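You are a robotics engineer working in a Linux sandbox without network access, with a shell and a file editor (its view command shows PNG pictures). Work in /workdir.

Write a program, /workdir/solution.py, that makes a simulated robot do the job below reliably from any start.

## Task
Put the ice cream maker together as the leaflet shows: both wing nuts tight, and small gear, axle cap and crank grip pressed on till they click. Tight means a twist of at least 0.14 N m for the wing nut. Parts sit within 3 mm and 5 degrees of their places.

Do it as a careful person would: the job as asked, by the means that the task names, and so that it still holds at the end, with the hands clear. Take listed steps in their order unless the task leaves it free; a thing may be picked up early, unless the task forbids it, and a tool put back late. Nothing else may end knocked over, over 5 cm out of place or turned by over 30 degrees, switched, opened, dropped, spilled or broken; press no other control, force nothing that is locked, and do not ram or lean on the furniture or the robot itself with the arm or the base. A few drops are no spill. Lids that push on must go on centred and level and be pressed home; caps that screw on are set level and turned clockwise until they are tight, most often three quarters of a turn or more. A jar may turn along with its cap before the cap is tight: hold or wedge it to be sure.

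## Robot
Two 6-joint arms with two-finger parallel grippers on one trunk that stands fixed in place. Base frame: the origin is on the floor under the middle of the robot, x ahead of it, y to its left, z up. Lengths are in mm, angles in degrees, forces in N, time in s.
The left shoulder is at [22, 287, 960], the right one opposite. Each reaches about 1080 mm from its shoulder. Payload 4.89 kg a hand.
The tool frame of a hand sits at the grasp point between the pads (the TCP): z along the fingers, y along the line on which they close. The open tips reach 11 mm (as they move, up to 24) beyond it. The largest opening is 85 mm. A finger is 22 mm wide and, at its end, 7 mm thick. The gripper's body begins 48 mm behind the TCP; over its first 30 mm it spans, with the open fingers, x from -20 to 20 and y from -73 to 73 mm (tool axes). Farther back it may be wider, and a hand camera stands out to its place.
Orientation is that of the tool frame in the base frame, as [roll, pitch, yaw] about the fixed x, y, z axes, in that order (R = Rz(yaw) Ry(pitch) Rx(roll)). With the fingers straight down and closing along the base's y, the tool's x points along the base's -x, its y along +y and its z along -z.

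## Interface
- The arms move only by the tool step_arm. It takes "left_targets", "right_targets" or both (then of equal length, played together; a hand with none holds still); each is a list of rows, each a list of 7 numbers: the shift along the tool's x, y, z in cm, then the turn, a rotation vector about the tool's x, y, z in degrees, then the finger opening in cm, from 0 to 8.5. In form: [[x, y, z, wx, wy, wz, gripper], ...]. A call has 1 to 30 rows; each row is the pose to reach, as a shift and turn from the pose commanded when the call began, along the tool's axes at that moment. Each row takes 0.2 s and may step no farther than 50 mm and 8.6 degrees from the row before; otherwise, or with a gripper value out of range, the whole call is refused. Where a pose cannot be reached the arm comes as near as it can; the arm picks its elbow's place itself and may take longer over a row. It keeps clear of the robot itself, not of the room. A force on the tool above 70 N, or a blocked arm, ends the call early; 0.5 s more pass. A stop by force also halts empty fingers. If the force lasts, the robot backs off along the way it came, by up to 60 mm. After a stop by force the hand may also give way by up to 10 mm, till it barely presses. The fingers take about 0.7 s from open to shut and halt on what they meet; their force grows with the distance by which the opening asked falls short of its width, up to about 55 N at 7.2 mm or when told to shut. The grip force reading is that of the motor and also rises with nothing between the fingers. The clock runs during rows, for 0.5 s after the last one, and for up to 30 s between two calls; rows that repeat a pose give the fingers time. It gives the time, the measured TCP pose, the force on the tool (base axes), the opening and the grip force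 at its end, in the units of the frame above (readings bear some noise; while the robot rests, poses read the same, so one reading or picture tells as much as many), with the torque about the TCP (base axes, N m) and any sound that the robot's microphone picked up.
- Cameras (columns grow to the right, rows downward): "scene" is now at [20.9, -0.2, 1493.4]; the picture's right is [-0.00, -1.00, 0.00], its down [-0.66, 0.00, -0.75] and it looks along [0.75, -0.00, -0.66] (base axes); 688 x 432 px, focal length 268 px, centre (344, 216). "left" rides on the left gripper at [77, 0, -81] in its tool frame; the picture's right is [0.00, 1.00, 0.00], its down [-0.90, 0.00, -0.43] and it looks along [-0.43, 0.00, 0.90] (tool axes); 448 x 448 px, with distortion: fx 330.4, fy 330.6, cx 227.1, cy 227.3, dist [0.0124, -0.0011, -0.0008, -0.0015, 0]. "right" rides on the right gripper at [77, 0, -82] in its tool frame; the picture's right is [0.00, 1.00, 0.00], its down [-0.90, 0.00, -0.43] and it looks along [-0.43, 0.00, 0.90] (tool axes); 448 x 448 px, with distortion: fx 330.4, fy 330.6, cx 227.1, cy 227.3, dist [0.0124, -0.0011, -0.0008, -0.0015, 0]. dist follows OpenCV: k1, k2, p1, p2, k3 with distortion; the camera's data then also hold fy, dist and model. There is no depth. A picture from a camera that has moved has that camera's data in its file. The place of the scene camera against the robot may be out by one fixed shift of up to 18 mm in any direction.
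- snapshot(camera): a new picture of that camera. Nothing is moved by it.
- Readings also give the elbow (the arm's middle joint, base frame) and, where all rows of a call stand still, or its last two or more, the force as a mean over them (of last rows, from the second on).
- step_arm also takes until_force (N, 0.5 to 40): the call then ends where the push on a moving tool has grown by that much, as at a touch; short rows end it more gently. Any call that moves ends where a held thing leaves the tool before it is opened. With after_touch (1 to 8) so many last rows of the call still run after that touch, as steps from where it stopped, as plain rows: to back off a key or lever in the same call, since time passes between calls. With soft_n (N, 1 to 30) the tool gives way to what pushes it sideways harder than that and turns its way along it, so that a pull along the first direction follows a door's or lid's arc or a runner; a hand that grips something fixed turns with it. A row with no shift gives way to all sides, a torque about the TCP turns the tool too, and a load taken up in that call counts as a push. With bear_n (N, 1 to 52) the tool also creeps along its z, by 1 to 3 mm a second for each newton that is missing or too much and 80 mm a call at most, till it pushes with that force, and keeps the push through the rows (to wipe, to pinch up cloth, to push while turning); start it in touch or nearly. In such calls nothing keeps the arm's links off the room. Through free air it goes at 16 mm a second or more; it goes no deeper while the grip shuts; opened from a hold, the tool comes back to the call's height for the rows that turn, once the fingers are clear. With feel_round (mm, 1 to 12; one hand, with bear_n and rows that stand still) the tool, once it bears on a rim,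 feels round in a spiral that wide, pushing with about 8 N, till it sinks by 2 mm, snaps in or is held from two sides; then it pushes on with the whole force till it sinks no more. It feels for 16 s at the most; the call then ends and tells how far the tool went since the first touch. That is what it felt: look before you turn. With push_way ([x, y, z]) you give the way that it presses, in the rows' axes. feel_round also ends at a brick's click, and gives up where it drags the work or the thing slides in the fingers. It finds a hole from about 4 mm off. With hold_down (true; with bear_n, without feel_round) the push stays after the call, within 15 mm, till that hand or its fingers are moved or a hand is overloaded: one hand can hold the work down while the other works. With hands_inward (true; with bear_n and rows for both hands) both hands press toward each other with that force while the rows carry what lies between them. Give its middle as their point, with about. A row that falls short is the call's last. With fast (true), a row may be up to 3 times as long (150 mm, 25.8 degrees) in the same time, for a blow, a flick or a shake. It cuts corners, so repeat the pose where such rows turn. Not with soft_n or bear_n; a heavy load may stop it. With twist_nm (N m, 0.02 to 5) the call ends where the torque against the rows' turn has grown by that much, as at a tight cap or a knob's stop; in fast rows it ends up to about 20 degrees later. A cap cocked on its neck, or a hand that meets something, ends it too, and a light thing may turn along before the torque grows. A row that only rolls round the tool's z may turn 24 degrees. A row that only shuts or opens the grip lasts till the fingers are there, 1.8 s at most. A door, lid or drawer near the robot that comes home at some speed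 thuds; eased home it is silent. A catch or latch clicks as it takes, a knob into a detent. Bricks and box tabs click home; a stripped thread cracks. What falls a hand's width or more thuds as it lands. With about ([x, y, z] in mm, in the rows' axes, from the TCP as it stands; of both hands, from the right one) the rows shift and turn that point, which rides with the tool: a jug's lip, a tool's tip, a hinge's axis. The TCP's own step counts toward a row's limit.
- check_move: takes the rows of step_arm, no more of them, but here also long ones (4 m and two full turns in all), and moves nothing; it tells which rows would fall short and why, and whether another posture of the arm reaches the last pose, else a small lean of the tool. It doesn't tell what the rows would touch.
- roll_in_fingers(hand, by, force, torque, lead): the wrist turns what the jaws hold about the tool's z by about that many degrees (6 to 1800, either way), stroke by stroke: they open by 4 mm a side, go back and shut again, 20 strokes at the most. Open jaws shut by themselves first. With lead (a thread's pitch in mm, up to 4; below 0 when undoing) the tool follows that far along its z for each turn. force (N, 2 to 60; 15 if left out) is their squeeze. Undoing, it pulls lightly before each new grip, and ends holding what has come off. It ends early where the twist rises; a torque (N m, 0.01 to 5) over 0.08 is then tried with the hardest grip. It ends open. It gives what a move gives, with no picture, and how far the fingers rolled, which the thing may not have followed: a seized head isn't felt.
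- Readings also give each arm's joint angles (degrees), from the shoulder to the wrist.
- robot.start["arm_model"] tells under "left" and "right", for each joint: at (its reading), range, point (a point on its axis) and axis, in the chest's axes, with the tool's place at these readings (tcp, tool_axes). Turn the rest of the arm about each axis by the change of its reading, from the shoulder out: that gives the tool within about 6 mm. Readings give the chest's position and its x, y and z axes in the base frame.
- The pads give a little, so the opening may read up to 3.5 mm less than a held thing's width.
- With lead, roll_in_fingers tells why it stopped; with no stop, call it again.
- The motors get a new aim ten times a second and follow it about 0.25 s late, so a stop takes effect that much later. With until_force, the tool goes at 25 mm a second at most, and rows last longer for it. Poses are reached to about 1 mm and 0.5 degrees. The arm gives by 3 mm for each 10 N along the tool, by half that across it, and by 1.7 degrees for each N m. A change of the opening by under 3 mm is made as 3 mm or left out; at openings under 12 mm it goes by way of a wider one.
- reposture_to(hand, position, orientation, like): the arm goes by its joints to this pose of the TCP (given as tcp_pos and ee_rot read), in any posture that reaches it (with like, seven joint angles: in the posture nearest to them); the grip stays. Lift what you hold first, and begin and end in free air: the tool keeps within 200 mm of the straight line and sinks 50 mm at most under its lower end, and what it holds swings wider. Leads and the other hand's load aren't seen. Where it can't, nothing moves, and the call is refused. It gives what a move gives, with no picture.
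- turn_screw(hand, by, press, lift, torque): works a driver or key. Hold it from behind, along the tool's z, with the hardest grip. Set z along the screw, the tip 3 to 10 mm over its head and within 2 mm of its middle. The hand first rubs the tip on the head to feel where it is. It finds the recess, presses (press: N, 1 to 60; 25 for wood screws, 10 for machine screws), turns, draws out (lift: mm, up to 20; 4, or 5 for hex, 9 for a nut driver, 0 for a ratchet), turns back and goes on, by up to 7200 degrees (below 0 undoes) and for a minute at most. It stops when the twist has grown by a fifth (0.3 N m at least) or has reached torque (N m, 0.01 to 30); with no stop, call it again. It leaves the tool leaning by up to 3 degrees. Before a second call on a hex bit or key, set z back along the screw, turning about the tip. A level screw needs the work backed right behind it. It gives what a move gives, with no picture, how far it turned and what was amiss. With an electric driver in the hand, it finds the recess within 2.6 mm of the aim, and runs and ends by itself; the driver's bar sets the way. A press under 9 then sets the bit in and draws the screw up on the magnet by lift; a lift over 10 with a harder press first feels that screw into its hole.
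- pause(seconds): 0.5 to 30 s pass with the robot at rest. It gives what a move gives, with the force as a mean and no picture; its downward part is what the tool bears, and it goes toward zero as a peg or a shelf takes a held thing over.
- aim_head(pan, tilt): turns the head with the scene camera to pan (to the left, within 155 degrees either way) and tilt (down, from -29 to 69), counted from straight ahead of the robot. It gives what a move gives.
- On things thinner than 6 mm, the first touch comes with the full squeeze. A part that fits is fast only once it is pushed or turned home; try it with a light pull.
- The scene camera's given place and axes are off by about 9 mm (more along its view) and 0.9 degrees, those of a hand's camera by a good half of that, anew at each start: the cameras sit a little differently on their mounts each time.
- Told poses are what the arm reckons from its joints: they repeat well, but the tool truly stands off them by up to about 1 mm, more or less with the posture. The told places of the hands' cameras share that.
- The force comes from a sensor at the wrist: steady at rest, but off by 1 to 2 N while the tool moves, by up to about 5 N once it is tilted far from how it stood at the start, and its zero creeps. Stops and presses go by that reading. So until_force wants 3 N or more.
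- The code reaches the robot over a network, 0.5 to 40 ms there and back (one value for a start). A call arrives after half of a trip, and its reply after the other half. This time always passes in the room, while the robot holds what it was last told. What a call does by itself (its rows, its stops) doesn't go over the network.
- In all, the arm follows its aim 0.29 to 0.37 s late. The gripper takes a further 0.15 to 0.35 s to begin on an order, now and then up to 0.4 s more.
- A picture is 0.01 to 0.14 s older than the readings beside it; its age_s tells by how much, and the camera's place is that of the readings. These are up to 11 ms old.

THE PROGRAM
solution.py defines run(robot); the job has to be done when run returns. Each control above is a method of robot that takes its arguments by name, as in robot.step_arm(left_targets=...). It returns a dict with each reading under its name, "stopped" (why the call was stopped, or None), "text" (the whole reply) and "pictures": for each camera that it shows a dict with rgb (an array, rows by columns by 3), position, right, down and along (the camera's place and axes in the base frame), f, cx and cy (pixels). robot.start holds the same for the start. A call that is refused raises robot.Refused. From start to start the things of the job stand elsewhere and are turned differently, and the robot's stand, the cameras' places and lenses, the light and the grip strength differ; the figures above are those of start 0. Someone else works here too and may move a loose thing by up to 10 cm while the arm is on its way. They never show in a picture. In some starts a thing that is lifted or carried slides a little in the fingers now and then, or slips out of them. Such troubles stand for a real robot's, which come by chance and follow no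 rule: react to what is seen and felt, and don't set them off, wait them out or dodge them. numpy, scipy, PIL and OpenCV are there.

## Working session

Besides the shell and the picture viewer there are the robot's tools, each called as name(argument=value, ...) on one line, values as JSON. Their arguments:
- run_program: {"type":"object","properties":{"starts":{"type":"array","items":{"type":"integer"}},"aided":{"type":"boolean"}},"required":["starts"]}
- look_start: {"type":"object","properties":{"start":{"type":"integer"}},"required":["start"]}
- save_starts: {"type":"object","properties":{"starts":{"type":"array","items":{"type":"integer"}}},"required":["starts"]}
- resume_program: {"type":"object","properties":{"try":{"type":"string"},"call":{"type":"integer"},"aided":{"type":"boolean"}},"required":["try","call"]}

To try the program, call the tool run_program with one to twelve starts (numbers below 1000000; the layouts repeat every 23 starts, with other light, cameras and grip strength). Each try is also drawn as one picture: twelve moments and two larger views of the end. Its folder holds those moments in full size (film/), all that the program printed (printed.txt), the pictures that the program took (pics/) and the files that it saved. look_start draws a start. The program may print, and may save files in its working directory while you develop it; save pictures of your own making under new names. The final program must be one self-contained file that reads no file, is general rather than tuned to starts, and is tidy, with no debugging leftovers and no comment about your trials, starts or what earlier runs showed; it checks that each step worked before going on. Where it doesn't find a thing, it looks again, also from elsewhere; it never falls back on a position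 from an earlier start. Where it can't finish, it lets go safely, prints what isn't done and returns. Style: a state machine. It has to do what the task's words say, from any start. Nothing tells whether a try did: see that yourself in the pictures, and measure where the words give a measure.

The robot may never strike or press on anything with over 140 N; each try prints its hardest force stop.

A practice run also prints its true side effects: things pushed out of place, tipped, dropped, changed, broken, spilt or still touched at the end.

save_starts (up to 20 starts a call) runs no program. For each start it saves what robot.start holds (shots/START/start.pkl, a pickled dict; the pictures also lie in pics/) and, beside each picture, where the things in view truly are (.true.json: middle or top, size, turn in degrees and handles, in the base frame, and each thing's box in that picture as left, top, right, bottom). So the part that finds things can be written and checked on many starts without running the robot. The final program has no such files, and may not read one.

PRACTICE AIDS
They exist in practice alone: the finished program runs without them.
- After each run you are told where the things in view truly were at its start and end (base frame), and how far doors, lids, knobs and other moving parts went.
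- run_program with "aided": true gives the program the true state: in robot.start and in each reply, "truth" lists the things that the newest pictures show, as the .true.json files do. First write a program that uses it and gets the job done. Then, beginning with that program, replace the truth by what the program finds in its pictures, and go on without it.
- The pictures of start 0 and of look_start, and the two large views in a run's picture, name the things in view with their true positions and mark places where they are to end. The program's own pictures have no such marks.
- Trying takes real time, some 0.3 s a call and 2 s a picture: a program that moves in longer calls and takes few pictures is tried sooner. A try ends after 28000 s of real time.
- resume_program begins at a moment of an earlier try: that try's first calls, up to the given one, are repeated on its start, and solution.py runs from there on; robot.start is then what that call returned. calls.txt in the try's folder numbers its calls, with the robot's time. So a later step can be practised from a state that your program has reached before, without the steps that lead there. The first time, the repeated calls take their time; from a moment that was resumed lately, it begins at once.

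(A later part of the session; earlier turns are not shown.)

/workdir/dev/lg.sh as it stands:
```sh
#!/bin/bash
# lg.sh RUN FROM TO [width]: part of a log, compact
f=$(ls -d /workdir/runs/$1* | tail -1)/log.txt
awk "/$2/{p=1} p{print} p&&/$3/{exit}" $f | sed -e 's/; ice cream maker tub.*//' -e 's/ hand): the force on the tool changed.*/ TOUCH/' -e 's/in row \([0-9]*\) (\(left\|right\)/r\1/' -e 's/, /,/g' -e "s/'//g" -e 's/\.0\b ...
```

```bash
cd /workdir; cat src/55_arms.py src/25_parts.py src/20_shapes.py
```

```text
# ---------------------------------------------------------------- the arms

UPPER_ARM, FOREARM, WRIST_SIDE, WRIST_LINK, HAND = 425.0, 392.0, 134.0, 100.0, 242.0
DOWNWARD = np.diag([-1.0, 1.0, -1.0])
WIDE_OPEN = 85.0
GIVE = np.array([0.15, 0.15, 0.3])  # mm for each N, along the tool's axes


def tool_axes(azimuth, lean):
    """Fingers that lean from straight down toward an azimuth, the camera behind them."""
    return turn(UP, azimuth) @ turn((0, 1, 0), -lean) @ DOWNWARD


def blend(start, end, share):
    spin = Rotation.from_rotvec(share * rotvec(start[:3, :3].T @ end[:3, :3]), degrees=True)
    return frame(start[:3, 3] + share * (end[:3, 3] - start[:3, 3]), start[:3, :3] @ spin.as_matrix())


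def gap(one, other):
    """The distance and the angle between two poses."""
    return (np.linalg.norm(one[:3, 3] - other[:3, 3]), np.linalg.norm(rotvec(one[:3, :3].T @ other[:3, :3])))


class Link:
    """The connection to the robot, with its newest readings and the sounds that it has heard."""

    def __init__(self, robot):
        self.robot, self.readings, self.sounds = robot, robot.start, []

    def step(self, **arguments):
        self.readings = self.listen(self.robot.step_arm(**arguments))
        trace(arguments, self.readings)  #DEV
        return self.readings['stopped']

    def snapshot(self, camera):
        return self.listen(self.robot.snapshot(camera=camera))['pictures'][camera]

    def listen(self, reply):
        self.sounds += [line for line in reply['text'].splitlines() if line.startswith('heard')]
        return reply

    def heard(self, sound):
        return any(sound in line for line in self.sounds)


class Arm:
    """One arm: its kinematics, its plain moves and its camera; aim is the pose last commanded."""

    def __init__(self, link, name):
        self.link, self.name = link, name
        start = link.robot.start
        self.base = np.add(start['chest position'], start['arm_model'][name]['point'][0])
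        self.side = np.sign(self.base[1])
        self.aim, self.opening = self.pose, min(self.width, WIDE_OPEN)
        self.mount = inverse(self.pose) @ told_pose(start['pictures'][name])
        self.correction = np.eye(4)

    def reading(self, key):
        return np.array(self.link.readings[f'{self.name}_{key}'], float)

    @property
    def pose(self):
        return frame(self.reading('tcp_pos'), Rotation.from_euler('xyz', self.reading('ee_rot'), True).as_matrix())

    @property
    def width(self):
        return float(self.reading('width'))

    def solve(self, poses):
        """Joint angles for tool poses (NaN out of reach), and the middles of the two wrist housings."""
        x, z, hub = poses[..., :3, 0], poses[..., :3, 2], poses[..., :3, 3] - HAND * poses[..., :3, 2] - self.base
        radius = np.maximum(np.hypot(hub[..., 0], hub[..., 1]), WRIST_SIDE)
        azimuth = np.arctan2(hub[..., 1], hub[..., 0]) + self.side * np.arcsin(WRIST_SIDE / radius)
        out = np.stack([np.cos(azimuth), np.sin(azimuth), 0 * azimuth], -1)
        across = np.cross(UP, out)
        link = unit(np.cross(z, across))
        wrist = hub - WRIST_LINK * link
        far, high = dot(wrist, out), wrist[..., 2]
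        bend = (far ** 2 + high ** 2 - UPPER_ARM ** 2 - FOREARM ** 2) / (2 * UPPER_ARM * FOREARM)
        elbow = np.arccos(np.where(abs(bend) <= 1, bend, np.nan))
        shoulder = np.arctan2(far, high) - np.arctan2(FOREARM * np.sin(elbow), UPPER_ARM + FOREARM * bend)
        angles = [-self.side * azimuth, shoulder, elbow,
                  shoulder + elbow + np.arctan2(link[..., 2], dot(link, out)),
                  np.pi / 2 + self.side * np.arcsin(np.clip(dot(z, across), -1, 1)),
                  self.side * np.arctan2(dot(np.cross(link, x), z), -dot(link, x))]
        housings = np.stack([wrist, wrist + self.side * WRIST_SIDE * across], -2) + self.base
        return np.degrees(np.stack(angles, -1)), housings

    def pose_at(self, angles):
        azimuth, shoulder, elbow, pitch, swivel, roll = np.radians(angles)
        out = np.array([np.cos(azimuth), -self.side * np.sin(azimuth), 0])
        across, rise = np.cross(UP, out), pitch - shoulder - elbow
        link = np.cos(rise) * out + np.sin(rise) * UP
        z = np.sin(swivel) * np.cross(across, link) - self.side * np.cos(swivel) * across
        x = self.side * np.sin(roll) * np.cross(z, link) - np.cos(roll) * link
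        place = (self.base - self.side * WRIST_SIDE * across + WRIST_LINK * link + HAND * z
                 + UPPER_ARM * (np.sin(shoulder) * out + np.cos(shoulder) * UP)
                 + FOREARM * (np.sin(shoulder + elbow) * out + np.cos(shoulder + elbow) * UP))
        return frame(place, np.c_[x, np.cross(z, x), z])

    def strain(self, poses):
        """How awkward poses are for the arm: 0 when easy, infinite when out of reach."""
        _, shoulder, elbow, pitch, swivel, roll = np.moveaxis(self.solve(poses)[0], -1, 0)
        fits = ((elbow > 13) & (elbow < 150) & (shoulder < 100) & (abs(pitch - 105) < 150)
                & (abs(swivel - 90) < 68) & (abs(roll) < 170))
        return np.where(fits, np.maximum(34 - elbow, 0) ** 2 / 300 + (roll / 250) ** 2, np.inf)

    def in_reach(self, pose):
        """A pose, drawn toward the shoulder as far as it takes to reach it."""
        inward = unit((self.base - pose[:3, 3]) * (1, 1, 0))
        poses = np.array([shifted(pose, inward * distance) for distance in range(0, 200, 3)])
        return poses[np.argmax(self.solve(poses)[0][:, 2] > 11)]

    def follow(self, poses, **options):
        """Runs through poses, a row each, and tells why it was stopped, if it was."""
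        while poses:
            count = 1
            while count < min(len(poses), 30) and gap(self.aim, poses[count])[1] < 135:
                count += 1
            steps = [inverse(self.aim) @ pose for pose in poses[:count]]
            stopped = self.rows([[*step[:3, 3], *rotvec(step[:3, :3])] for step in steps], **options)
            if stopped:
                return stopped
            poses = poses[count:]
        return None

    def rows(self, steps, **options):
        """Runs through shifts and turns from the present aim, along the tool's axes."""
        targets = np.c_[steps, np.full(len(steps), self.opening)] / (10, 10, 10, 1, 1, 1, 10)
        stopped = self.link.step(**{f'{self.name}_targets': targets.tolist()}, **options)
        reached = not stopped and 'out of reach' not in self.link.readings['text']
        self.aim = self.aim @ nudged(np.eye(4), steps[-1], np.zeros(3)) if reached else self.pose
        return stopped

    def line(self, start, end, pace=45.0):
        distance, angle = gap(start, end)
        count = int(max(distance / pace, angle / 7.8)) + 1
        return [blend(start, end, (k + 1) / count) for k in range(count)]

    def arc(self, start, end):
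        """The poses along the way by the joints; none where an end is out of reach."""
        first, last = self.solve(np.array([start, end]))[0]
        if np.isnan(first + last).any():
            return None
        fine = [self.pose_at(angles) for angles in np.linspace(first, last, 13)]
        effort = np.cumsum([0] + [max(np.divide(gap(a, b), (44, 7.4))) + 1e-6 for a, b in zip(fine, fine[1:])])
        shares = np.interp(np.linspace(0, effort[-1], int(effort[-1]) + 2), effort, np.linspace(0, 1, 13))
        return [self.pose_at(first + share * (last - first)) for share in shares[1:]]

    def move(self, pose, pace=45.0, rest=1, **options):
        return self.follow(self.line(self.aim, pose, pace) + [pose] * rest, **options)

    def shift(self, shift, pace, **options):
        return self.move(self.in_reach(shifted(self.aim, shift)), pace, **options)

    def settle(self, pose):
        """Corrects the last bit of a move; the arm goes in whole millimetres."""
        error = (pose - self.pose)[:3, 3]
        if abs(error).max() > 0.7:
            self.move(shifted(self.aim, error.round()))

    def creep(self, pose, pace, force):
        """Moves till the tool touches, and tells how far it stays short; an early touch is tried again."""
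        for limit in (force, force + 3):
            if not self.move(pose, pace, until_force=limit) or gap(self.pose, pose)[0] < 4:
                break
        return gap(self.pose, pose)[0]

    def peck(self, aside, lift, depth, force):
        """Lifts the tool, steps aside and lowers it till it touches, to a depth under its present place."""
        here = shifted(self.aim, UP * (self.pose - self.aim)[2, 3])
        raised, over, low = (shifted(here, shift) for shift in (UP * lift, aside + UP * lift, aside - UP * depth))
        way = self.line(self.aim, raised, 4) * bool(lift) + self.line(raised, over, 4) * bool(np.any(aside))
        return self.follow(way + self.line(over, low, 2.5) + [low], until_force=force)

    def bear(self, force):
        """Moves by as much as the arm gives when the force on the tool changes by so much."""
        return self.rows([[*(force @ self.pose[:3, :3]) * -GIVE, 0, 0, 0]] * 2)

    def roll(self, angle, pace, **options):
        """Sets the opening, then turns about the fingers' axis."""
        angles = np.linspace(0, angle, int(abs(angle) / pace) + 2)
        return self.rows([[0, 0, 0, 0, 0, roll] for roll in angles], **options)

    def grip(self, opening):
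        self.opening = float(np.clip(opening, 0, WIDE_OPEN))
        self.rows([np.zeros(6)] * 2)

    def photograph(self):
        picture = self.link.snapshot(self.name)
        picture['n'] = (CALLS[0], self.name, self.width)  #DEV
        return View(picture, told_pose(picture) @ self.correction, self.pose, [(fingers(self.width), self.pose)])

    def watching(self, spot, distance, azimuth, lean):
        """The tool pose from which the camera looks at a spot; lean is that of its line of sight."""
        camera = turn(UP, azimuth) @ turn((0, 1, 0), -lean) @ np.array([[0, 1, 0], [1, 0, 0], [0, 0, -1]])
        return frame(spot - distance * camera[:, 2], camera) @ inverse(self.mount)
# ---------------------------------------------------------------- the kinds of parts

# Colours as logarithms against the mat's: middle and spread of red - green, blue - green and green.
COLOURS = {
    'mat': ((0.0, 0.0, -0.1), (0.04, 0.04, 0.3)),
    'white': ((0.16, 0.11, 0.05), (0.04, 0.05, 0.28)),
    'dark': ((0.22, 0.04, -1.0), (0.07, 0.09, 0.4)),
    'wood': ((0.34, -0.1, 0.05), (0.05, 0.09, 0.13)),
    'tan': ((0.41, -0.26, -0.15), (0.04, 0.1, 0.17)),
    'yellow': ((0.28, -0.26, 0.08), (0.04, 0.13, 0.12)),
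    'brass': ((0.33, -0.75, -0.35), (0.1, 0.28, 0.3)),
    'orange': ((0.9, -0.9, -1.1), (0.12, 0.4, 0.45)),
    'red': ((0.95, 0.08, -0.55), (0.3, 0.1, 0.5)),
    'teal': ((-0.45, 0.16, -0.1), (0.2, 0.06, 0.3)),
}

# A kind shows its colours best at level above the ground, and looks the same after a turn by period
# about its axis (0: after any turn). Its rests are the ways in which it can lie, as turns from standing;
# after a fall, it may also lie in one of its tumbles. A mark shows which way round it is.
Kind = namedtuple('Kind', 'name shape colours level period rests tumbles mark', defaults=((), None))
STANDING, UPSIDE_DOWN = np.eye(3), turn((1, 0, 0), 180)


def lying(tilt, roll=0):
    return turn((1, 0, 0), tilt) @ turn(UP, roll)


KINDS = {kind.name: kind for kind in [
    Kind('tub', TUB, ['orange'], 50, 180, [STANDING]),
    Kind('can', CAN, ['white', 'dark'], 78, 0, [STANDING], [lying(90)]),
    Kind('dasher', DASHER, ['white'], 40, 180, [STANDING], [lying(90, 90)]),
    Kind('cover', COVER, ['white'], 7, 0, [STANDING]),
    Kind('bridge', BRIDGE, ['teal'], 14, 360, [STANDING], mark=BRIDGE_MARK),
    Kind('wheel', WHEEL, ['red'], 8, 360, [STANDING], mark=WHEEL_MARK),
    Kind('gear', GEAR, ['yellow', 'brass'], 8, 36, [STANDING], [lying(90)]),
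    Kind('bush', BUSH, ['yellow', 'brass'], 12, 0, [STANDING, UPSIDE_DOWN, lying(70), lying(90)]),
    Kind('spacer', SPACER, ['dark'], 8, 0, [STANDING, lying(90)]),
    Kind('cap', CAP, ['white'], 11, 0, [STANDING, lying(90)], [UPSIDE_DOWN]),
    Kind('grip', GRIP, ['wood', 'tan'], 15, 0, [STANDING, lying(86)]),
    Kind('nut', NUT, ['yellow', 'brass'], 7, 180,
         [STANDING, lying(90), lying(90, 17), lying(90, -17), lying(121), lying(148)]),
]}

# The leaflet's steps. A part's seat is where its foot ends up in the tub's frame; before it is fastened
# it stands proud of that. On the way down it passes gates: each is the part that it has to be centred
# on, and the height at which they meet. A press fit takes a force of up to press.
Step = namedtuple('Step', 'title name seat gates proud press', defaults=(0, 0))
STEPS = [
    Step('cream can', 'can', (0, 0, 12), [('tub', 20)]),
    Step('dasher', 'dasher', (0, 0, 15), [('can', 90), ('can', 20)]),
    Step('can cover', 'cover', (0, 0, 84), [('dasher', 136), ('can', 90)]),
    Step('gear bridge', 'bridge', (0, 0, 108), [('tub', 130)]),
    Step('left wing nut', 'nut', (0, STUD_Y, 117), [('bridge', 130)], 6),
    Step('right wing nut', 'nut', (0, -STUD_Y, 117), [('bridge', 130)], 6),
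    Step('flanged bush', 'bush', (0, 0, 109.5), [('dasher', 136), ('bridge', 116.7)]),
    Step('wheel spacer', 'spacer', (AXLE_X, 0, 117), [('bridge', 147)]),
    Step('small gear', 'gear', (0, 0, 126), [('bridge', 136)], 1, 62),
    Step('crank wheel', 'wheel', (AXLE_X, 0, 126), [('bridge', 147), ('gear', 136)]),
    Step('axle cap', 'cap', (AXLE_X, 0, 137), [('bridge', 147)], 1, 54),
    Step('crank grip', 'grip', (AXLE_X + PIN_X, 0, 136), [('wheel', 156)], 3, 32),
]
# ---------------------------------------------------------------- the shapes of things
# Each stands as in the finished machine, its origin at its foot; the studs lie along y.

STUD_Y, AXLE_X, PIN_X = 73.5, 57.0, 31.0
BOARD_HEIGHT, DASHER_STAND, TUB_STAND = 9.0, (-65, 170, 0), (50, 0, 0)
WING = [(5.6, 0.6), (11.9, 3.9), (16.4, 12.2), (15.5, 15.8), (12.9, 17.9), (8, 15.2), (4.8, 8.6)]


def tube(outside, bore, count=24):
    return lathe(outside + [(bore, outside[-1][1]), (bore, outside[0][1])], closed=True, count=count)


def post(radius, low, high, at=(0, 0)):
    return lathe([(radius, low), (radius, high - 1), (radius - 1, high)], at, count=16)


def cog(count, root, tip, widths, phase=0.0):
    flank = np.c_[np.linspace(root, tip, 3), widths]
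    tooth = np.vstack([flank * (1, -1), flank[::-1]])
    return prism(np.vstack([tooth @ turn(UP, phase + 360 * k / count)[:2, :2].T for k in range(count)]), 0, 10)


def both_ends(*solids):
    return [*solids, *[placed(solid, frame(rotation=turn(UP, 180))) for solid in solids]]


def fingertip(width):
    """How far the fingers reach beyond the tool's point at an opening."""
    return 24 - 13 * ((width - 10) / 75) ** 2


def fingers(width):
    inner, tip = width / 2 - 0.6, fingertip(width) + 0.6
    side = [(inner, tip), (inner, -48), (max(inner + 36, 57), -48), (inner + 26, tip - 42), (inner + 15, tip - 38),
            (inner + 14.5, tip - 8), (inner + 8.5, tip)]
    edgewise = np.array([[0, 0, 1], [1, 0, 0], [0, 1, 0]])
    return Shape(*both_ends(placed(prism(side, -11.8, 11.8, (inner + 7, -20)), frame(rotation=edgewise))))


def pad(inner, outer):
    """A slab of a wide-open finger's pad, in the tool's frame."""
    corner = np.array([5.75, 5.3]) + circle(5.25, 16)[:5]
    face = np.vstack([(11, -26.9), corner, corner[::-1] * (-1, 1), (-11, -26.9)])
    return placed(prism(face, inner, outer), frame(rotation=turn((1, 0, 0), 90)))


PADS = Shape(*both_ends(pad(42.7, 44), pad(44, 49.3)))
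PAD_BACKS = Shape(*both_ends(box((-7, 7), (44.2, 58), (-26.8, 2)), box((-10, 8.5), (44.2, 75), (-40, -26.7))))
BOARD = Shape(box((-150, 150), (-420, 420), (-BOARD_HEIGHT, -0.05)), box((-142, 142), (-412, 412), (-0.05, 0)))
HOLDERS = Shape(*[box((x - 12, x + 12), (y - 5.2, y + 5.2), (0, 8)) for x, y in ((50, -185), (50, -275), (107, -230))],
                *[box((-65 + a, -65 + 3.4 * a), (y - 5, y + 5), (0, 40)) for a in (-2.5, 2.5) for y in (138, 202)],
                rod(9, 0, 4, (-65, 170)), rod(4.8, 0, 9, (-30, 280)))
TUB = Shape(lathe([(71.6, 0), (78, 79), (69, 79), (63.5, 12)], count=48), tube([(47.5, 12), (47.5, 20)], 44.5, 48),
            *both_ends(box((-26.7, 26.7), (66.6, 82.3), (102.6, 107.5)), rod(3, 107.5, 130, (0, STUD_Y)),
                       box((-11, 11), (68, 81), (79, 102.6))))
CAN = Shape(lathe([(42.3, 0), (42.6, 77), (39.9, 78.2), (41.3, 2)], count=48), tube([(8.3, 2), (8.3, 8)], 5.5))
DASHER = Shape(post(4.8, 0, 121), *[box((-2, 2), (-36.5, 36.5), z) for z in ((5, 14), (29.5, 38), (53, 61.5))],
               *both_ends(box((-2, 2), (28.5, 36.5), (5, 61.5))))
COVER = Shape(tube([(40, 0), (40, 5.3), (44.3, 5.3), (44.3, 7.1), (11.7, 11.5), (11.7, 21.5)], 5, 48))
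BRIDGE = Shape(prism([(-14, -87.7), (14, -87.7), (14, -20), (64.8, -12.5), (69.8, -7.8), (69.8, 7.8), (64.8, 12.5),
                      (14, 20), (14, 87.7), (-14, 87.7)], 0, 8.7, (0, 0)),
               *both_ends(box((14, 26.7), (63, 87.7), (0, 8.7)), box((-26.7, -14), (63, 87.7), (0, 8.7)),
                          rod(3.3, 0, 8.7, (0, STUD_Y))),
               rod(8.2, 0, 8.7), post(4.7, 8.7, 39, (AXLE_X, 0)))
NUT = Shape(tube([(7, 0), (7, 8.4)], 3, 16),
            *both_ends(placed(prism(WING, -1.35, 1.35), frame(rotation=turn((1, 0, 0), 90)))))
BUSH = Shape(tube([(8, 0), (8, 7), (12, 7), (12, 17)], 5.1))
SPACER = Shape(tube([(12, 0), (12, 9)], 5.2))
GEAR = Shape(cog(10, 11.35, 17.75, (2.2, 2.1, 0.8)), rod(5, 0, 10))
WHEEL = Shape(cog(28, 38.4, 44.7, (2.73, 2.14, 0.75), 180 / 28), rod(5, 0, 10),
              *[rod(6.7, 0, 10, at) for at in circle(24, 6)[1:]], post(3.9, 10, 30, (PIN_X, 0)))
CAP = Shape(lathe([(9.1, 0), (9.1, 12.5), (5.5, 15.5)]), rod(4.9, 0, 10))
GRIP = Shape(lathe([(8.5, 0), (7.8, 8), (10.7, 21), (11.3, 27), (9.5, 33), (4.5, 36)]), rod(4, 0, 10))

# What tells a part from the same one turned half round.
BRIDGE_MARK = Shape(post(4.7, 8.7, 39, (AXLE_X, 0)))
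WHEEL_MARK = Shape(post(3.9, 10, 30, (PIN_X, 0)), rod(6.7, 9.9, 10, (-24, 0)))
```

```bash
cd /workdir; cat src/70_planning.py src/60_space.py; sed -n 1,240p src/30_vision.py
```

```text
# ---------------------------------------------------------------- planning grasps

DETOUR, HOVER = 3.0, 138.0

# Tool poses in a part's frame that meet the same width; only exact ones serve to build the part in.
Grasps = namedtuple('Grasps', 'poses prices width exact')
# One carrying of a part from a start: to a landing on the mat, or without one into the machine.
Hop = namedtuple('Hop', 'price arm start grasp width landing')


def pinches(spot, width, depths, most_lean=56, azimuths=(0,), asides=(-7, -4, 0, 4, 7), floor=-99, price=0, exact=True):
    """Grasps that have a spot of a part so deep behind the fingers' ends, and keep these over a floor."""
    poses, prices, tip = [], [], fingertip(width)
    for azimuth, lean in itertools.product(azimuths, range(-most_lean, most_lean + 1, 8)):
        axes = tool_axes(azimuth, lean)
        for depth, aside in itertools.product(depths, asides):
            pose = frame(spot - axes @ (aside, 0, tip - depth), axes)
            if apply(pose, [(-11, 0, tip), (11, 0, tip)])[:, 2].min() > floor:
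                poses.append(pose)
                prices.append(price + 3 / depth + (aside / 9) ** 2)
    return Grasps(np.array(poses), np.array(prices), width, exact)


def wing_pinches():
    """Grasps on the two edges of one wing of a lying nut."""
    across, _, along = turn((0, 1, 0), 25).T
    poses, prices = [], []
    for side, pitch, depth, flip in itertools.product((-1, 1), range(-8, 33, 8), (3, 4.5), (0, 180)):
        axes = np.c_[along, side * across, (0, side, 0)] @ turn((0, 1, 0), pitch)
        poses.append(frame(12.5 * along + 5.3 * across - axes @ (-11, 0, fingertip(9) - depth), axes @ turn(UP, flip)))
        prices.append(3 / depth + abs(pitch) / 20)
    return Grasps(np.array(poses), np.array(prices), 9.2, False)


def closings(points):
    """Where level jaws would hold points given in their axes: the tool's places, the widths and the prices."""
    x, y, z = points.T
    sideways, ahead = (a.reshape(-1, 1) for a in np.meshgrid(np.linspace(x.min() - 5, x.max() + 5, 13),
                                                             z.min() + np.linspace(3, min(np.ptp(z), 38), 8)))
    inner, outer = ((abs(x - sideways) < 11 + margin) & (z < ahead + margin) for margin in (-1.5, 1.5))

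    def ends(covered, values):
        return np.array([np.where(covered, sign * values, -99).max(axis=1) for sign in (1, -1)])

    both = ends(outer, y)
    widths = both.sum(axis=0)
    twist = np.max([widths - ends(outer, y + 0.06 * lever).sum(axis=0) for lever in (x, -x, z, -z)], axis=0) / 0.06
    good = ((both - ends(inner, y)).max(axis=0) < 0.7) & (widths > 5) & (widths < 70) & (twist < 0.22 * widths)
    places = np.c_[sideways, (both[0] - both[1]) / 2, ahead[:, 0] - fingertip(widths)][good]
    return places, widths[good], 3 + abs(places[:, 0]) / 15 + 5 * np.maximum(twist, 0)[good] / widths[good]


def improvised(space, arms, shape, pose):
    """Rough grasps that suit a part just as it lies."""
    skin = apply(pose, shape.skin(int(45 * shape.radius)))
    middle, found = skin.mean(axis=0), []
    for azimuth, lean, skew in itertools.product(range(0, 180, 10), range(-48, 49, 12), (-12, 0, 12)):
        axes = tool_axes(azimuth, lean) @ turn((1, 0, 0), skew)
        for place, width, price in zip(*closings((skin - middle) @ axes)):
            found += [(frame(middle + axes @ place, axes * flip), price, 2 * np.ceil(width / 2))
                      for flip in ((1, 1, 1), (-1, -1, 1))]
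    for width in sorted({width for _, _, width in found}):
        tools, prices = map(np.array, zip(*[(tool, price) for tool, price, met in found if met == width]))
        totals = prices + tool_prices(space, arms, tools, width, 'take').min(axis=0)
        best = np.argsort(totals)[:min(25, np.isfinite(totals).sum())]
        if len(best):
            yield Grasps(inverse(pose) @ tools[best], prices[best], width, False)


ROUND = range(0, 360, 15)
GRASPS = {
    'can': [pinches((0, 40.5, 78), 4.5, (12, 16), 32, asides=(0,), floor=0),
            pinches((0, 40.5, 78), 4.5, (10,), asides=(0,), price=3, exact=False)],
    'dasher': [pinches((0, 0, 110), 9.6, (7,), 48, ROUND[:12], (0,)),
               pinches((0, 0, 106), 9.6, (2, 3, 4), 72, price=2)],
    'cover': [pinches((0, 0, 17.5), 23.6, (2, 3, 4.5), floor=12)],
    'bridge': [pinches((AXLE_X, 0, 27), 9.4, (8,), 48, ROUND, (0,), 10.5),
               *[pinches((0, y, 4.5), 28, (3, 5), 24, (-90, 90), price=0.5) for y in (-40, 40)]],
    'nut': [pinches((0, 0, 5), 14, (2, 3, 4), 32), wing_pinches(),
            pinches((0, 0, 14), 2.7, (2.5, 4), 16, floor=9.2, price=1),
            pinches((0, 0, 12.2), 33, (2, 3), 176, (90,), (-5, 0, 5), price=4, exact=False)],
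    'bush': [pinches((0, 0, 12.5), 24, (2, 3, 4.5, 7), 176)],
    'spacer': [pinches((0, 0, 5), 24, (2, 3, 4), 120)],
    'gear': [pinches((0, 0, 5.5), 34.3, (2, 3, 4)), pinches((0, 0, 5), 35.5, (4,), 64, (90,), price=3, exact=False)],
    'wheel': [pinches((PIN_X, 0, 23), 7.8, (5, 8), 48, ROUND, (0,), 11.5)],
    'cap': [pinches((0, 0, 7.5), 18.2, (2, 3, 4.5, 6), 176)],
    'grip': [pinches((0, 0, 27), 22.6, (5, 8), 176)],
}

# How a part may be let go on the mat, and how it then rests.
SET_DOWNS = {
    **{name: [(STANDING, STANDING)] for name in GRASPS},
    **{name: [(STANDING, STANDING), (KINDS[name].rests[-1],) * 2] for name in ('bush', 'cap', 'grip')},
    'dasher': [(lying(90, 90), lying(90, 90))],
    'nut': [(STANDING, STANDING), (lying(24), STANDING), (lying(88), lying(90))],
}


def alike(pose, period):
    """The poses that differ from a pose by a turn about its axis; a round part's first has its x level."""
    start = 0 if period else heading(pose[2, :2]) + 90
    return np.array([pose @ frame(rotation=turn(UP, start + angle)) for angle in range(0, 360, period or 15)])


def posture_price(tools, building):
    """Upright hands with level jaws are best; for building in, the camera should look straight down."""
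    lean, skew = np.degrees(np.arccos(np.clip(-tools[:, 2, 2], -1, 1))), tools[:, 2, 1]
    sight = unit(tools[:, :3, :3] @ (-77, 0, 105))[:, 2]
    return np.where(lean < 72, (lean / 60) ** 2 + 6 * skew ** 2 + building * 1.5 * (1 - sight ** 2), np.inf)


def tool_prices(space, arms, tools, width, purpose, lift=READY):
    """For each arm the prices of tool poses that are to take a part, to leave it or to build it in."""
    prices = np.tile(posture_price(tools, purpose == 'build'), (len(arms), 1))
    alive = np.isfinite(prices[0])
    prices[:, alive] += [space.strain(arm, tools[alive], lift) for arm in arms]
    alive = np.isfinite(prices).any(axis=0)
    prices[:, alive] += space.crowding(tools[alive], width, 9 if purpose == 'leave' else 1.5)
    return prices


def grasp_prices(space, arms, families, poses, purpose, lift=READY):
    """For each arm, each of a part's alike poses and each grasp, the price of holding the part so."""
    tables = []
    for family in families:
        tools = (poses[:, None] @ family.poses).reshape(-1, 4, 4)
        prices = tool_prices(space, arms, tools, family.width, purpose, lift).reshape(len(arms), len(poses), -1)
        tables.append(prices + family.prices / 2 + (np.inf if purpose == 'build' and not family.exact else 0))
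    return np.concatenate(tables, axis=2)


def landings(space, kind, rotation):
    """The ways to set a part down on the mat, each as its pose when let go and its pose at rest."""
    ways = SET_DOWNS[kind.name]
    rest = min(kind.rests, key=lambda rest: angle_between(rest[2], rotation[2]))
    if kind.name != 'dasher' and min(abs(let_go[2, 2] - rotation[2, 2]) for let_go, _ in ways) > 0.2:
        level = turn(UP, -heading(rotation[:, 0])) @ rotation
        ways = [*ways, (level, swing(level @ rest[2], UP) @ level)]
    for spot, (let_go, rest) in itertools.product(space.free_spots(5), ways):
        for yawed in headings(kind, let_go, 30):
            way = [resting(kind.shape, turn_, spot, space.board[2, 3]) for turn_ in (yawed, yawed @ let_go.T @ rest)]
            if space.room.under(apply(way[0], kind.shape.skin(150))).min() > 8:
                yield way


def cheapest_hop(space, arms, thing, families, ways, goals, lift):
    """The first hop of the cheapest chain of hops over the given landings into the machine."""
    def prices(pose, purpose):
        return grasp_prices(space, arms, families, alike(pose, thing.kind.period), purpose)

    starts, take = alike(thing.pose, thing.kind.period), prices(thing.pose, 'take')
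    poses = np.concatenate([family.poses for family in families])
    for failed in thing.failed_grasps:
        take += 2 * (abs((starts[:, None] @ poses - failed) / (0.2, 0.2, 0.2, 6)).max(axis=(2, 3)) < 1)
    ends = grasp_prices(space, arms, families, goals, 'build', lift).min(axis=1)[None]
    if ways:
        leave, retake = (np.array([prices(way[k], purpose).min(axis=1) for way in ways])
                         for k, purpose in enumerate(('leave', 'take')))
        for _ in range(3):
            onward = (retake + ends.min(axis=0)).min(axis=(1, 2), keepdims=True)
            ends = np.concatenate([ends[:1], leave + DETOUR + onward])
    totals = take.min(axis=1) + ends
    end, arm, grasp = np.unravel_index(np.argmin(totals), totals.shape)
    start = starts[np.argmin(take[arm, :, grasp])]
    width = [family.width for family in families for _ in family.prices][grasp]
    return Hop(totals.min(), arms[arm], start, poses[grasp], width, ways[end - 1] if end else None)


def plan_hop(space, arms, thing, goals, lift):
    """How to carry a loose part next: straight in if that is easy, else by way of the mat."""
    families = GRASPS[thing.kind.name]
    hop = cheapest_hop(space, arms, thing, families, [], goals, lift)
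    if hop.price > DETOUR + 2.5:
        ways = list(landings(space, thing.kind, thing.pose[:3, :3]))
        hop = cheapest_hop(space, arms, thing, families, ways, goals, lift)
        if hop.price > 5 * DETOUR:
            rough = improvised(space, arms, thing.shape, alike(thing.pose, thing.kind.period)[0])
            hop = cheapest_hop(space, arms, thing, [*families, *rough], ways, goals, lift)
    return hop
# ---------------------------------------------------------------- room for the hands

SPARE, READY, HOUSING = 11.0, 60.0, 64.0


def backed(tools, distance):
    """Tool poses drawn back along the fingers."""
    return tools @ frame((0, 0, -distance))


def finger_points(opening, length=33):
    tip = fingertip(opening)
    return np.array([(x, side * (opening / 2 + y), tip - back) for back in range(0, length, 8) for side in (-1, 1)
                     for x in np.linspace(-11, 11, 5) for y in np.linspace(0, 13 if back else 7, 3)])


def body_points(opening):
    """Points on the linkage, the body and the camera of a hand."""
    links = [(x, side * y, z) for z in range(-20, -81, -15) for side in (-1, 1) for x in (-20, 0, 20)
             for y in np.linspace(opening / 2 * (z > -48),
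                                  np.interp(z, (-65, -20), (62 + 0.13 * opening, opening / 2 + 25)), 4)]
    barrel = [(x, y, z) for z in range(-85, -250, -22) for x, y in circle(39, 12)]
    return np.vstack([links, barrel, lattice((30, 15, 15), 15) + (68, 0, -98)])


def clearance(relief, tools, points):
    """How high points that ride with the tool stay over a relief, for each of many tool poses."""
    gaps = [np.zeros(0)]
    for start in range(0, len(tools), 1000):
        some = tools[start:start + 1000]
        cloud = points @ some[:, :3, :3].transpose(0, 2, 1) + some[:, None, :3, 3]
        gaps.append((cloud[..., 2] - relief.under(cloud)).min(axis=1))
    return np.concatenate(gaps)


class Space:
    """The room that a relief leaves to the hands; the leaflet and all beside the board count as walls."""

    def __init__(self, relief, board):
        x, y = (relief.corner[k] + CELL * np.arange(relief.heights.shape[k]) - board[k, 3] for k in (0, 1))
        walls = np.maximum(np.minimum(2.5 * (x[:, None] - 215) - BOARD_HEIGHT, 270), np.where(abs(y) > 500, 40, -99))
        self.board = board
        self.relief = Relief(relief.corner, np.maximum(relief.heights, np.float32(board[2, 3] + walls)))
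        self.tight, self.near, self.wide, self.roomy, self.far = map(self.relief.grown, (2, 6, 10, 22, 56))
        bare = (abs(self.relief.heights - board[2, 3]) < 1).astype(np.uint8)
        self.room = Relief(relief.corner, CELL * cv2.distanceTransform(bare, cv2.DIST_L2, 5))

    def wrist_gap(self, arm, tools):
        housings = np.nan_to_num(arm.solve(tools)[1])
        return (housings[..., 2] - self.far.under(housings)).min(axis=-1) - HOUSING

    def strain(self, arm, tools, lift):
        """The price for an arm of reaching tool poses from behind, and of rising from them."""
        poses = np.array([tools, backed(tools, READY), tools + (frame(UP * lift) - np.eye(4))])
        return np.where(self.wrist_gap(arm, tools) > 0, arm.strain(poses).max(axis=0), np.inf)

    def crowding(self, tools, width, sink):
        """The price of how near a hand comes to things about tool poses; fingers may touch down sink too early."""
        fingers, body = finger_points(width + SPARE), body_points(width + SPARE)
        gaps = clearance(self.tight, tools, np.vstack([fingers, finger_points(width, 1)]))
        prices = np.where(gaps > 1 - sink, 0.4 * np.clip(1 - gaps / 2, 0, 1) + 3 * np.maximum(1 - gaps, 0) / sink, np.inf)
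        checks = [(self.wide, body, 0, 3, 12), (self.near, fingers, 0, -999, 1), (self.near, fingers, READY / 2, 1, 5),
                  (self.near, fingers, READY, 1, 5), (self.wide, body, READY, 4, 12)]
        for relief, points, back, least, ample in checks:
            alive = np.isfinite(prices)
            gaps = clearance(relief, backed(tools[alive], back), points)
            prices[alive] += np.where(gaps > least, 0.4 * np.clip(1 - gaps / ample, 0, 1), np.inf)
        return prices

    def passable(self, arm, tools, points):
        """Which tool poses leave enough room for free travel."""
        return (clearance(self.roomy, tools, points) > 14) & (self.wrist_gap(arm, tools) > 5)

    def shown(self, spots, eyes):
        """For each eye, the share of the spots that it can see."""
        rays = unit(eyes[:, None] - spots)[:, :, None] * np.arange(14, 220, 3)[:, None] + spots[:, None]
        return np.all(rays[..., 2] > self.relief.under(rays), axis=2).mean(axis=1)

    def free_spots(self, count):
        """Spots on the mat with room around them, well apart."""
        spots = apply(self.board, lattice((150, 420, 0), 6))
        score, chosen = np.minimum(self.room.under(spots), 85) - abs(spots[:, 1]) / 30, []
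        for _ in range(count):
            chosen.append(spots[np.argmax(score)])
            score[np.linalg.norm(spots - chosen[-1], axis=1) < 110] = -np.inf
        return chosen
# ---------------------------------------------------------------- pictures and outline fitting

def told_pose(picture):
    left, _, right = np.linalg.svd(np.c_[picture['right'], picture['down'], picture['along']])
    return frame(picture['position'], left @ right)


def look_up(image, pixels):
    return cv2.remap(image, pixels.astype(np.float32), None, cv2.INTER_LINEAR)


class View:
    """A picture with its camera's pose; blockers are (shape, pose) pairs that may hide things."""

    def __init__(self, picture, pose, tool=None, hand=()):
        self.picture, self.pose, self.tool, self.hand, self.blockers = picture, pose, tool, list(hand), list(hand)
        self.rgb, self.colours = np.asarray(picture['rgb'], np.float32), None
        self.focal = np.array([picture['f'], picture.get('fy', picture['f'])], float)
        self.centre = np.array([picture['cx'], picture['cy']], float)
        self.lens = np.array(picture.get('dist', np.zeros(5)), float)
        self.size = np.array(self.rgb.shape[1::-1])
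        self.smooth = cv2.GaussianBlur(self.rgb, (0, 0), 0.6)
        level = self.smooth.mean(axis=2, keepdims=True) + 40
        dx, dy = (cv2.Scharr(self.smooth, -1, *order) / (32 * level) for order in ((1, 0), (0, 1)))
        lines = np.stack([dot(dx, dx), dot(dx, dy), dot(dy, dy)], -1)
        self.lines = cv2.GaussianBlur(lines / (lines[..., :1] + lines[..., 2:] + 0.05 ** 2), (0, 0), 0.8)

    @property
    def eye(self):
        return self.pose[:3, 3]

    def project(self, points):
        """Pixels and depths of points in the base frame."""
        local = (np.asarray(points, float) - self.eye) @ self.pose[:3, :3]
        depth = np.maximum(local[..., 2], 1.0)
        x, y = local[..., 0] / depth, local[..., 1] / depth
        k1, k2, p1, p2, _ = self.lens
        near = x * x + y * y < 2
        r2 = near * (x * x + y * y)
        gain = 1 + r2 * (k1 + k2 * r2)
        u = x * gain + near * (2 * p1 * x * y + p2 * (r2 + 2 * x * x))
        v = y * gain + near * (2 * p2 * x * y + p1 * (r2 + 2 * y * y))
        return np.stack([u, v], -1) * self.focal + self.centre, depth

    def rays(self, pixels):
        """Directions through pixels, in the camera's axes."""
        matrix = np.array([[self.focal[0], 0, self.centre[0]], [0, self.focal[1], self.centre[1]], [0, 0, 1]])
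        flat = cv2.undistortPoints(np.asarray(pixels, float).reshape(-1, 1, 2), matrix, self.lens)[:, 0]
        return np.c_[flat, np.ones(len(flat))]

    def on_level(self, pixels, height):
        """Where the rays through pixels meet a level plane."""
        rays = self.rays(pixels) @ self.pose[:3, :3].T
        return self.eye + rays * ((height - self.eye[2]) / np.minimum(rays[:, 2], -1e-3))[:, None]

    def inside(self, pixels, margin=3):
        return np.all((pixels > margin) & (pixels < self.size - 1 - margin), axis=-1)

    def sample(self, pixels):
        return cv2.remap(self.smooth, pixels.astype(np.float32), None, cv2.INTER_CUBIC,
                         borderMode=cv2.BORDER_REPLICATE)

    def hidden(self, points, things):
        """Which points lie behind a face of the given (shape, pose) pairs."""
        rays = points - self.eye
        length = np.linalg.norm(rays, axis=1)
        rays = rays / length[:, None]
        covered = np.zeros(len(points), bool)
        for shape, pose in things:
            to_middle = apply(pose, shape.middle) - self.eye
            along = np.clip(rays @ to_middle, 0, length)
            close = np.linalg.norm(rays * along[:, None] - to_middle, axis=1) < shape.radius
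            close = np.flatnonzero(close & ~covered)
            if len(close) == 0:
                continue
            eye = apply(inverse(pose), self.eye)
            front = shape.facing(eye)
            a, b, c = shape.vertices[shape.faces[front].T] - eye
            local = rays[close] @ pose[:3, :3]
            ray, face = np.nonzero((local @ np.cross(a, b).T < 0) & (local @ np.cross(b, c).T < 0)
                                   & (local @ np.cross(c, a).T < 0))
            normal = shape.normals[front][face]
            reach = np.einsum('ij,ij->i', normal, a[face]) / np.einsum('ij,ij->i', normal, local[ray])
            covered[close[ray[reach < length[close[ray]] - 0.4]]] = True
        return covered

    def outline(self, shape, pose, count=160):
        """Points on the lines that a shape would show: places, pixels, normals in the picture."""
        front = shape.facing(apply(inverse(pose), self.eye))[shape.sides]
        lines = shape.edges[(front[:, 0] != front[:, 1]) | (shape.sharp & front[:, 0])]
        ends = apply(pose, shape.vertices)[lines]
        pixels, _ = self.project(ends)
        step = pixels[:, 1] - pixels[:, 0]
        length = np.clip(np.linalg.norm(step, axis=1), 1e-6, 500)
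        total = np.cumsum(length)
        count = int(min(count, total[-1] / 1.5)) + 1
        spot = (np.arange(count) + 0.5) * total[-1] / count
        line = np.searchsorted(total, spot)
        share = 1 - (total[line] - spot) / length[line]
        points = ends[line, 0] + share[:, None] * (ends[line, 1] - ends[line, 0])
        pixels, depth = self.project(points)
        keep = self.inside(pixels) & (depth > 20)
        keep[keep] = ~self.hidden(points[keep], [(shape, pose)] + self.blockers)
        return points[keep], pixels[keep], unit(step[line[keep]][:, ::-1] * (1, -1))

    def edge_profile(self, pixels, normals, reach):
        """Offsets along the normals, and how strongly a line runs across each offset."""
        offsets = np.arange(-2 * reach - 1, 2 * reach + 2) / 2
        spots = pixels[:, None] + offsets[:, None] * normals[:, None]
        side = normals[:, None, ::-1] * (0.8, -0.8)
        one, other = self.sample(spots + side), self.sample(spots - side)
        mean = (one + other) / 2
        across = np.linalg.norm(mean[:, 2:] - mean[:, :-2], axis=2)
        lengthwise = np.linalg.norm(one - other, axis=2)[:, 1:-1] / 1.6
        return offsets[1:-1], np.maximum(across - lengthwise, 0) / (mean[:, 1:-1].mean(axis=2) + 40)

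    def edges_near(self, pixels, normals, reach):
        """For each outline point, the offset of the likeliest edge and its trust from 0 to 1."""
        offsets, strength = self.edge_profile(pixels, normals, reach)
        before, here, after = strength[:, :-2], strength[:, 1:-1], strength[:, 2:]
        trust = (here >= before) * (here >= after) * here ** 2 / (here ** 2 + 0.07 ** 2)
        best = np.argmax(trust * here ** 0.3 * np.exp(-(offsets[1:-1] / reach) ** 2), axis=1)
        before, here, after, trust = (a[np.arange(len(best)), best] for a in (before, here, after, trust))
        nudge = 0.25 * (after - before) / np.maximum(2 * here - before - after, 1e-6)
        return offsets[1:-1][best] + np.clip(nudge, -0.25, 0.25), trust

    def gradient(self, points, normals):
        """How far each point's pixel goes along its normal for a shift of the point."""
        local = (points - self.eye) @ self.pose[:3, :3]
        slope = np.c_[normals, -np.einsum('ij,ij->i', normals, local[:, :2]) / local[:, 2]]
        return slope * (self.focal[0] / local[:, 2:]) @ self.pose[:3, :3].T


def nudged(pose, numbers, about):
    """A pose after a shift and a turn about a point, given as six numbers."""
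    return shifted(turned(pose, Rotation.from_rotvec(numbers[3:], degrees=True).as_matrix(), about), numbers[:3])


def sightings(view, shape, pose, reach, count):
    """Outline points, their offsets to the nearest edges, these edges' weights and the slopes."""
    points, pixels, normals = view.outline(shape, pose, count)
    if len(points) < 4:
        return np.zeros((0, 3)), np.zeros(0), np.zeros(0), np.zeros((0, 3))
    offsets, trust = view.edges_near(pixels, normals, reach)
    return points, offsets, trust * min(2, 80 / len(points)), view.gradient(points, normals)


def slopes(points, gradient, about):
    return np.c_[gradient, np.radians(np.cross(points - about, gradient))]


def robust_step(matrix, offsets, weights, stiffness, so_far, reach):
    """The least-squares step that heeds the edges that agree, against a spring to the first guess."""
    step = np.zeros(matrix.shape[1])
    for scale in np.geomspace(reach, reach / 4, 6):
        heed = weights / (1 + ((offsets - matrix @ step) / scale) ** 2)
        step = np.linalg.solve(matrix.T @ (matrix * heed[:, None]) + stiffness,
                               matrix.T @ (heed * offsets) - stiffness @ so_far)
    return step


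def fit(shape, pose, views, play, reaches=(4, 3, 2, 2), count=160, axes=np.eye(3), pivot=None):
    """Fits a pose to the edges in views; play is how far a pivot may shift along axes and turn about them."""
    basis = np.kron(np.eye(2), axes)
    stiffness, moved = basis @ np.diag(np.array(play, float) ** -2) @ basis.T, np.zeros(6)
    for reach in reaches:
        about = apply(pose, shape.middle if pivot is None else pivot)
        seen = [sightings(view, shape, pose, reach, count) for view in views]
        points, offsets, weights, gradient = map(np.concatenate, zip(*seen))
        step = robust_step(slopes(points, gradient, about), offsets, weights, stiffness, moved, reach)
        pose, moved = nudged(pose, step, about), moved + step
    return pose


def agreement(shape, pose, views):
    """The share of a shape's lines that lie on edges in the views."""
    hits, count = 0.0, 12
    for view in views:
        points, pixels, normals = view.outline(shape, pose, 400)
        if len(points) > 3:
            offsets, trust = view.edges_near(pixels, normals, 2)
            hits, count = hits + trust @ np.exp(-offsets ** 2), count + len(points)
    return hits / count


def slide(shape, pose, views, shifts, count=60):
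    """How well a shape's lines meet edges after each of many small shifts."""
    total, seen = np.zeros(len(shifts)), 8
    for view in views:
        points, pixels, normals = view.outline(shape, pose, count)
        if len(points) < 4:
            continue
        xx, xy, yy = np.moveaxis(look_up(view.lines, view.project(points[:, None] + shifts)[0]), -1, 0)
        nx, ny = normals.T[..., None]
        total, seen = total + ((xx - yy) * (nx * nx - ny * ny) + 4 * xy * nx * ny).sum(axis=0), seen + len(points)
    return total / seen


def track(shape, pose, views, play, shifts, turned_poses=(), doubts=(0.06, 0.06), **how):
    """Refits a pose, and gives its agreement; one that is shifted or turned far must be better by doubts."""
    slid = [(slide(shape, start, views, shifts), start) for start in (pose, *turned_poses)]
    fits = [(fit(shape, pose, views, play, count=240, **how), 0)]
    for scores, start in sorted(slid, key=lambda pair: -pair[0].max())[:3]:
        far = fit(shape, shifted(start, shifts[np.argmax(scores)]), views, np.multiply(play, 3), count=240, **how)
        fits.append((far, doubts[start is not pose]))
    rated = [(agreement(shape, one, views), doubt, one) for one, doubt in fits]
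    log('    track', np.array([r[:2] for r in rated]).T.round(2).tolist()) if doubts[0] > 0.1 else 0  #DEV
    score, _, pose = max(rated, key=lambda rating: rating[0] - rating[1])
    return score, pose


def spun(pose, axis, angles, about):
    return [turned(pose, turn(axis, angle), about) for angle in angles]


def lattice(reach, step):
    """Shifts in a grid; reach holds the extents along x, y and z."""
    ticks = [np.arange(-(extent // step), extent // step + 1) * step for extent in reach]
    return np.stack(np.meshgrid(*ticks), -1).reshape(-1, 3).astype(float)


def calibrate(views):
    """How a camera truly sits against its told pose, from the open fingers in its pictures."""
    mounts = np.array([inverse(view.tool) @ told_pose(view.picture) for view in views])
    mount = frame(mounts[:, :3, 3].mean(axis=0), Rotation.from_matrix(mounts[:, :3, :3]).mean().as_matrix())
    still = View(dict(views[0].picture, rgb=16 * np.mean([np.sqrt(view.rgb) for view in views], axis=0)), mount)
    shifts = lattice((14, 14, 14), 1) * (1, 1, 2) @ mount[:3, :3].T
    scores = np.concatenate([slide(PADS, np.eye(4), [still], some, 100) for some in np.array_split(shifts, 8)])
    fits = []
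    for roll, along in itertools.product((-0.8, 0, 0.8), (-4, -2, 0, 2, 4)):
        pads = turned(frame(shifts[np.argmax(scores)] + (0, 0, along)), turn(mount[:3, 2], roll), PADS.middle)
        for reach in (8, 6, 4, 3, 2):
            still.blockers = [(PAD_BACKS, pads)]
            pads = fit(PADS, pads, [still], (8, 8, 8, 0.7, 0.7, 0.7), (reach, reach), count=400)
        fits.append((agreement(PADS, pads, [still]), pads))
    score, pads = max(fits, key=first)
    correction = inverse(mount) @ inverse(pads) @ mount
    log('calibrate', correction[:3, 3].round(1), rotvec(correction[:3, :3]).round(2), np.sort([f[0] for f in fits]).round(2))  #DEV
    return correction, score
```

```bash
cd /workdir; cat dev/tl.sh; ls runs | tail -14; grep -n "==\|!!" runs/026_start139/printed.txt | sed -n 20,75p | cut -c1-120
```

```text
#!/bin/bash
# tl.sh RUN FROM TO: compact log without torque, truth and travel lines
/workdir/dev/lg.sh "$1" "$2" "$3" 400 | grep -v 'truth\|  track\|^ track' | sed -e 's/T\[[^]]*\] //' -e 's/; the commanded pose is now the measured one//' -e 's/ call [0-9]* time.*//' | grep -v 'w8[45]\.*[0-9]* *$' | cut -c1-${4:-130}
025_start133
025_start136
026_start139
026_start142
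026_start144
026_start148
026_start150
026_start151
026_start154
026_start155
026_start156
026_start157
026_start158
026_start160
```

```bash
cd /workdir; cat dev/lg.sh; grep -n "^machine" runs/026_start139/printed.txt | head -20 | cut -c1-120; grep -n "== check gear bridge" runs/026_start139/printed.txt
```

```text
#!/bin/bash
# lg.sh RUN FROM TO [width]: part of a log, compact
f=$(ls -d /workdir/runs/$1* | tail -1)/log.txt
awk "/$2/{p=1} p{print} p&&/$3/{exit}" $f | sed -e 's/; ice cream maker tub.*//' -e 's/ hand): the force on the tool changed.*/ TOUCH/' -e 's/in row \([0-9]*\) (\(left\|right\)/r\1/' -e 's/, /,/g' -e "s/'//g" -e 's/\.0\b//g' -e 's/until_force: /uf/' -e 's/  */ /g' | cut -c1-${4:-170}
```

```bash
cd /workdir; awk '/== check gear bridge/{f=1} f{print}' runs/026_start139/printed.txt | sed -n 1,50p | cut -c1-210
```

```text
(no output)
```

```bash
cd /workdir; ls runs/026_start139; dev/lg.sh 026_start139 '== check gear bridge' 'TROUBLE' 190 | head -70
```

```text
calls.txt
film
film.png
log.txt
notes.pkl
pics
printed.txt
solution.py
== check gear bridge call 115 time 239.1
 . 116 [243.7] r n19 p[760.2,64.9,1049.8] F[0.4,-0.5,-0.1] T[0.06,0.06,0.04] w85.2 
 . 118 [246.7] r n11 p[754.9,-55.2,1050.1] F[0.5,-0.3,0] T[0.04,0.07,0.06] w85.2 
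machine 0.5 [840.9 -0.5 758.7] tilt 0 yaw 0.1 #29
check 0.56 off [0.25 0.54 0.02] tilt 0.12 yaw 0.06 #30
 truth gear bridge [862,0,886] yaw -90 tilt 0 z [867,906]
== choose gear bridge call 119 time 246.7
== look left wing nut call 119 time 246.7
 . 120 [250.3] r n12 p[558.5,-419.2,1029.7] F[0.2,-0.2,0] T[0.05,0.02,0.02] w85.2 
 . 121 [252.4] l n7 p[629,326.2,859.4] F[-0.5,0.8,-0.4] T[-0.09,-0.08,-0.02] w85.2 
 . 123 [255.8] l n13 p[643.3,301,859.8] F[-0.6,0.9,-1.7] T[-0.1,-0.1,0] w85.2 
 . 125 [260.1] l n18 p[648.9,337.2,858.3] F[-0.4,0.1,-0.9] T[-0.01,-0.06,-0.01] w85.2 
 . 126 [262] l n6 p[650.8,345.3,860] F[-0.5,0,-0.4] T[-0.01,-0.08,0.01] w85.2 
look 0.9 [657.2 329.7 765.9] tilt 90.5 yaw -54.8 #31
 truth wing nut [695,74,766] yaw -154 tilt 90 z [754,777]; wing nut [650,325,766] yaw -54 tilt 90 z [754,778]
== plan left wing nut call 127 time 262
plan [649.9 324.5 765.8] tilt 90.5 yaw -54.8 roll 18 8.25 left w 9.2 lean 18.14 to [712.9 351. 761.5] tilt 24 yaw 180
== pick left wing nut call 127 time 262
 . 128 [275.9] l n19 p[636.8,328.9,846.4] F[-1.1,1.1,-0.4] T[-0.13,-0.13,-0.03] w20.4 
 . 129 [277.4] l n4 p[634.3,326.8,846.2] F[-1,1.7,-1] T[-0.23,-0.13,-0.07] w20.4 
ready 0.58 of 0.63 [-0.2 0.1 -0. ] tilt 0.2 yaw 0 #32
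 truth wing nut [695,74,766] yaw -154 tilt 90 z [754,777]; wing nut [650,325,766] yaw -54 tilt 90 z [754,778]
 . 131 [280.7] l n13 {uf4.5} p[645.6,311.7,788.7] F[-1.3,1.4,-0.5] T[-0.19,-0.18,-0.03] w20.4 
 . 132 [282.4] l n2 p[645.6,311.7,788.7] F[-1.3,1.1,-0.4] T[-0.16,-0.19,-0.03] w9.2 
 . 133 [283.8] l n4 {uf15} p[645.7,311.7,802.9] F[-1.3,1.1,-0.9] T[-0.14,-0.2,-0.03] w9.2 
== set_down left wing nut call 133 time 283.8
 . 134 [285.2] l n3 p[646.2,311.8,867.9] F[-1.4,0.8,-0.4] T[-0.1,-0.19,-0.03] w9.2 
 . 135 [289.5] l n18 p[681.1,352.9,821.4] F[0.5,-1.3,-1.8] T[0.22,0.04,0.2] w9.2 
 . 136 [291.3] l n6 p[697.6,340.9,809.2] F[0.4,-1.4,-1.4] T[0.17,0,0.24] w9.2 
 . 137 [294.2] l n12 {uf4} p[697.7,341.3,787.6] F[0.4,-1.2,-0.6] T[0.21,-0.03,0.19] w9.2 r12 TOUCH
set down [712.6 351.1 761.9] tilt 23.8 yaw -179.9
 . 138 [295.7] l n2 p[697.7,341.4,787.6] F[0.1,-1.5,-1.6] T[0.21,-0.01,0.18] w20.8 
 . 139 [297.5] l n6 p[697.4,286.1,812] F[0.8,-1.7,-2.1] T[0.28,0.03,0.26] w20.8 
== choose left wing nut call 139 time 297.5
== look left wing nut call 139 time 297.5
 . 140 [298.5] l n1 p[697.4,286.3,832.2] F[0.3,-1.3,-2.2] T[0.27,-0.01,0.21] w20.8 
 . 141 [302] l n14 p[693,363.4,861.8] F[-1.2,0.3,-1.4] T[-0.05,-0.19,-0.02] w85.2 
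 . 143 [305.4] l n13 p[699.5,335.6,861.6] F[-0.4,1.3,-1.1] T[-0.17,-0.08,-0.02] w85.2 
 . 145 [309.7] l n18 p[716.2,367.3,860.5] F[-1,0.6,-0.5] T[-0.09,-0.14,0] w85.2 
 . 146 [311.6] l n6 p[719.2,375.1,861.3] F[-0.7,0.9,-0.4] T[-0.12,-0.09,0] w85.2 
look 0.12 [715.5 349.8 765.6] tilt 89.9 yaw -74.6 #33
 truth wing nut [696,54,766] yaw -154 tilt 90 z [754,777]; wing nut [711,329,768] yaw 179 tilt 0 z [759,777]
!! TROUBLE Trouble(the part is not where it was)
```

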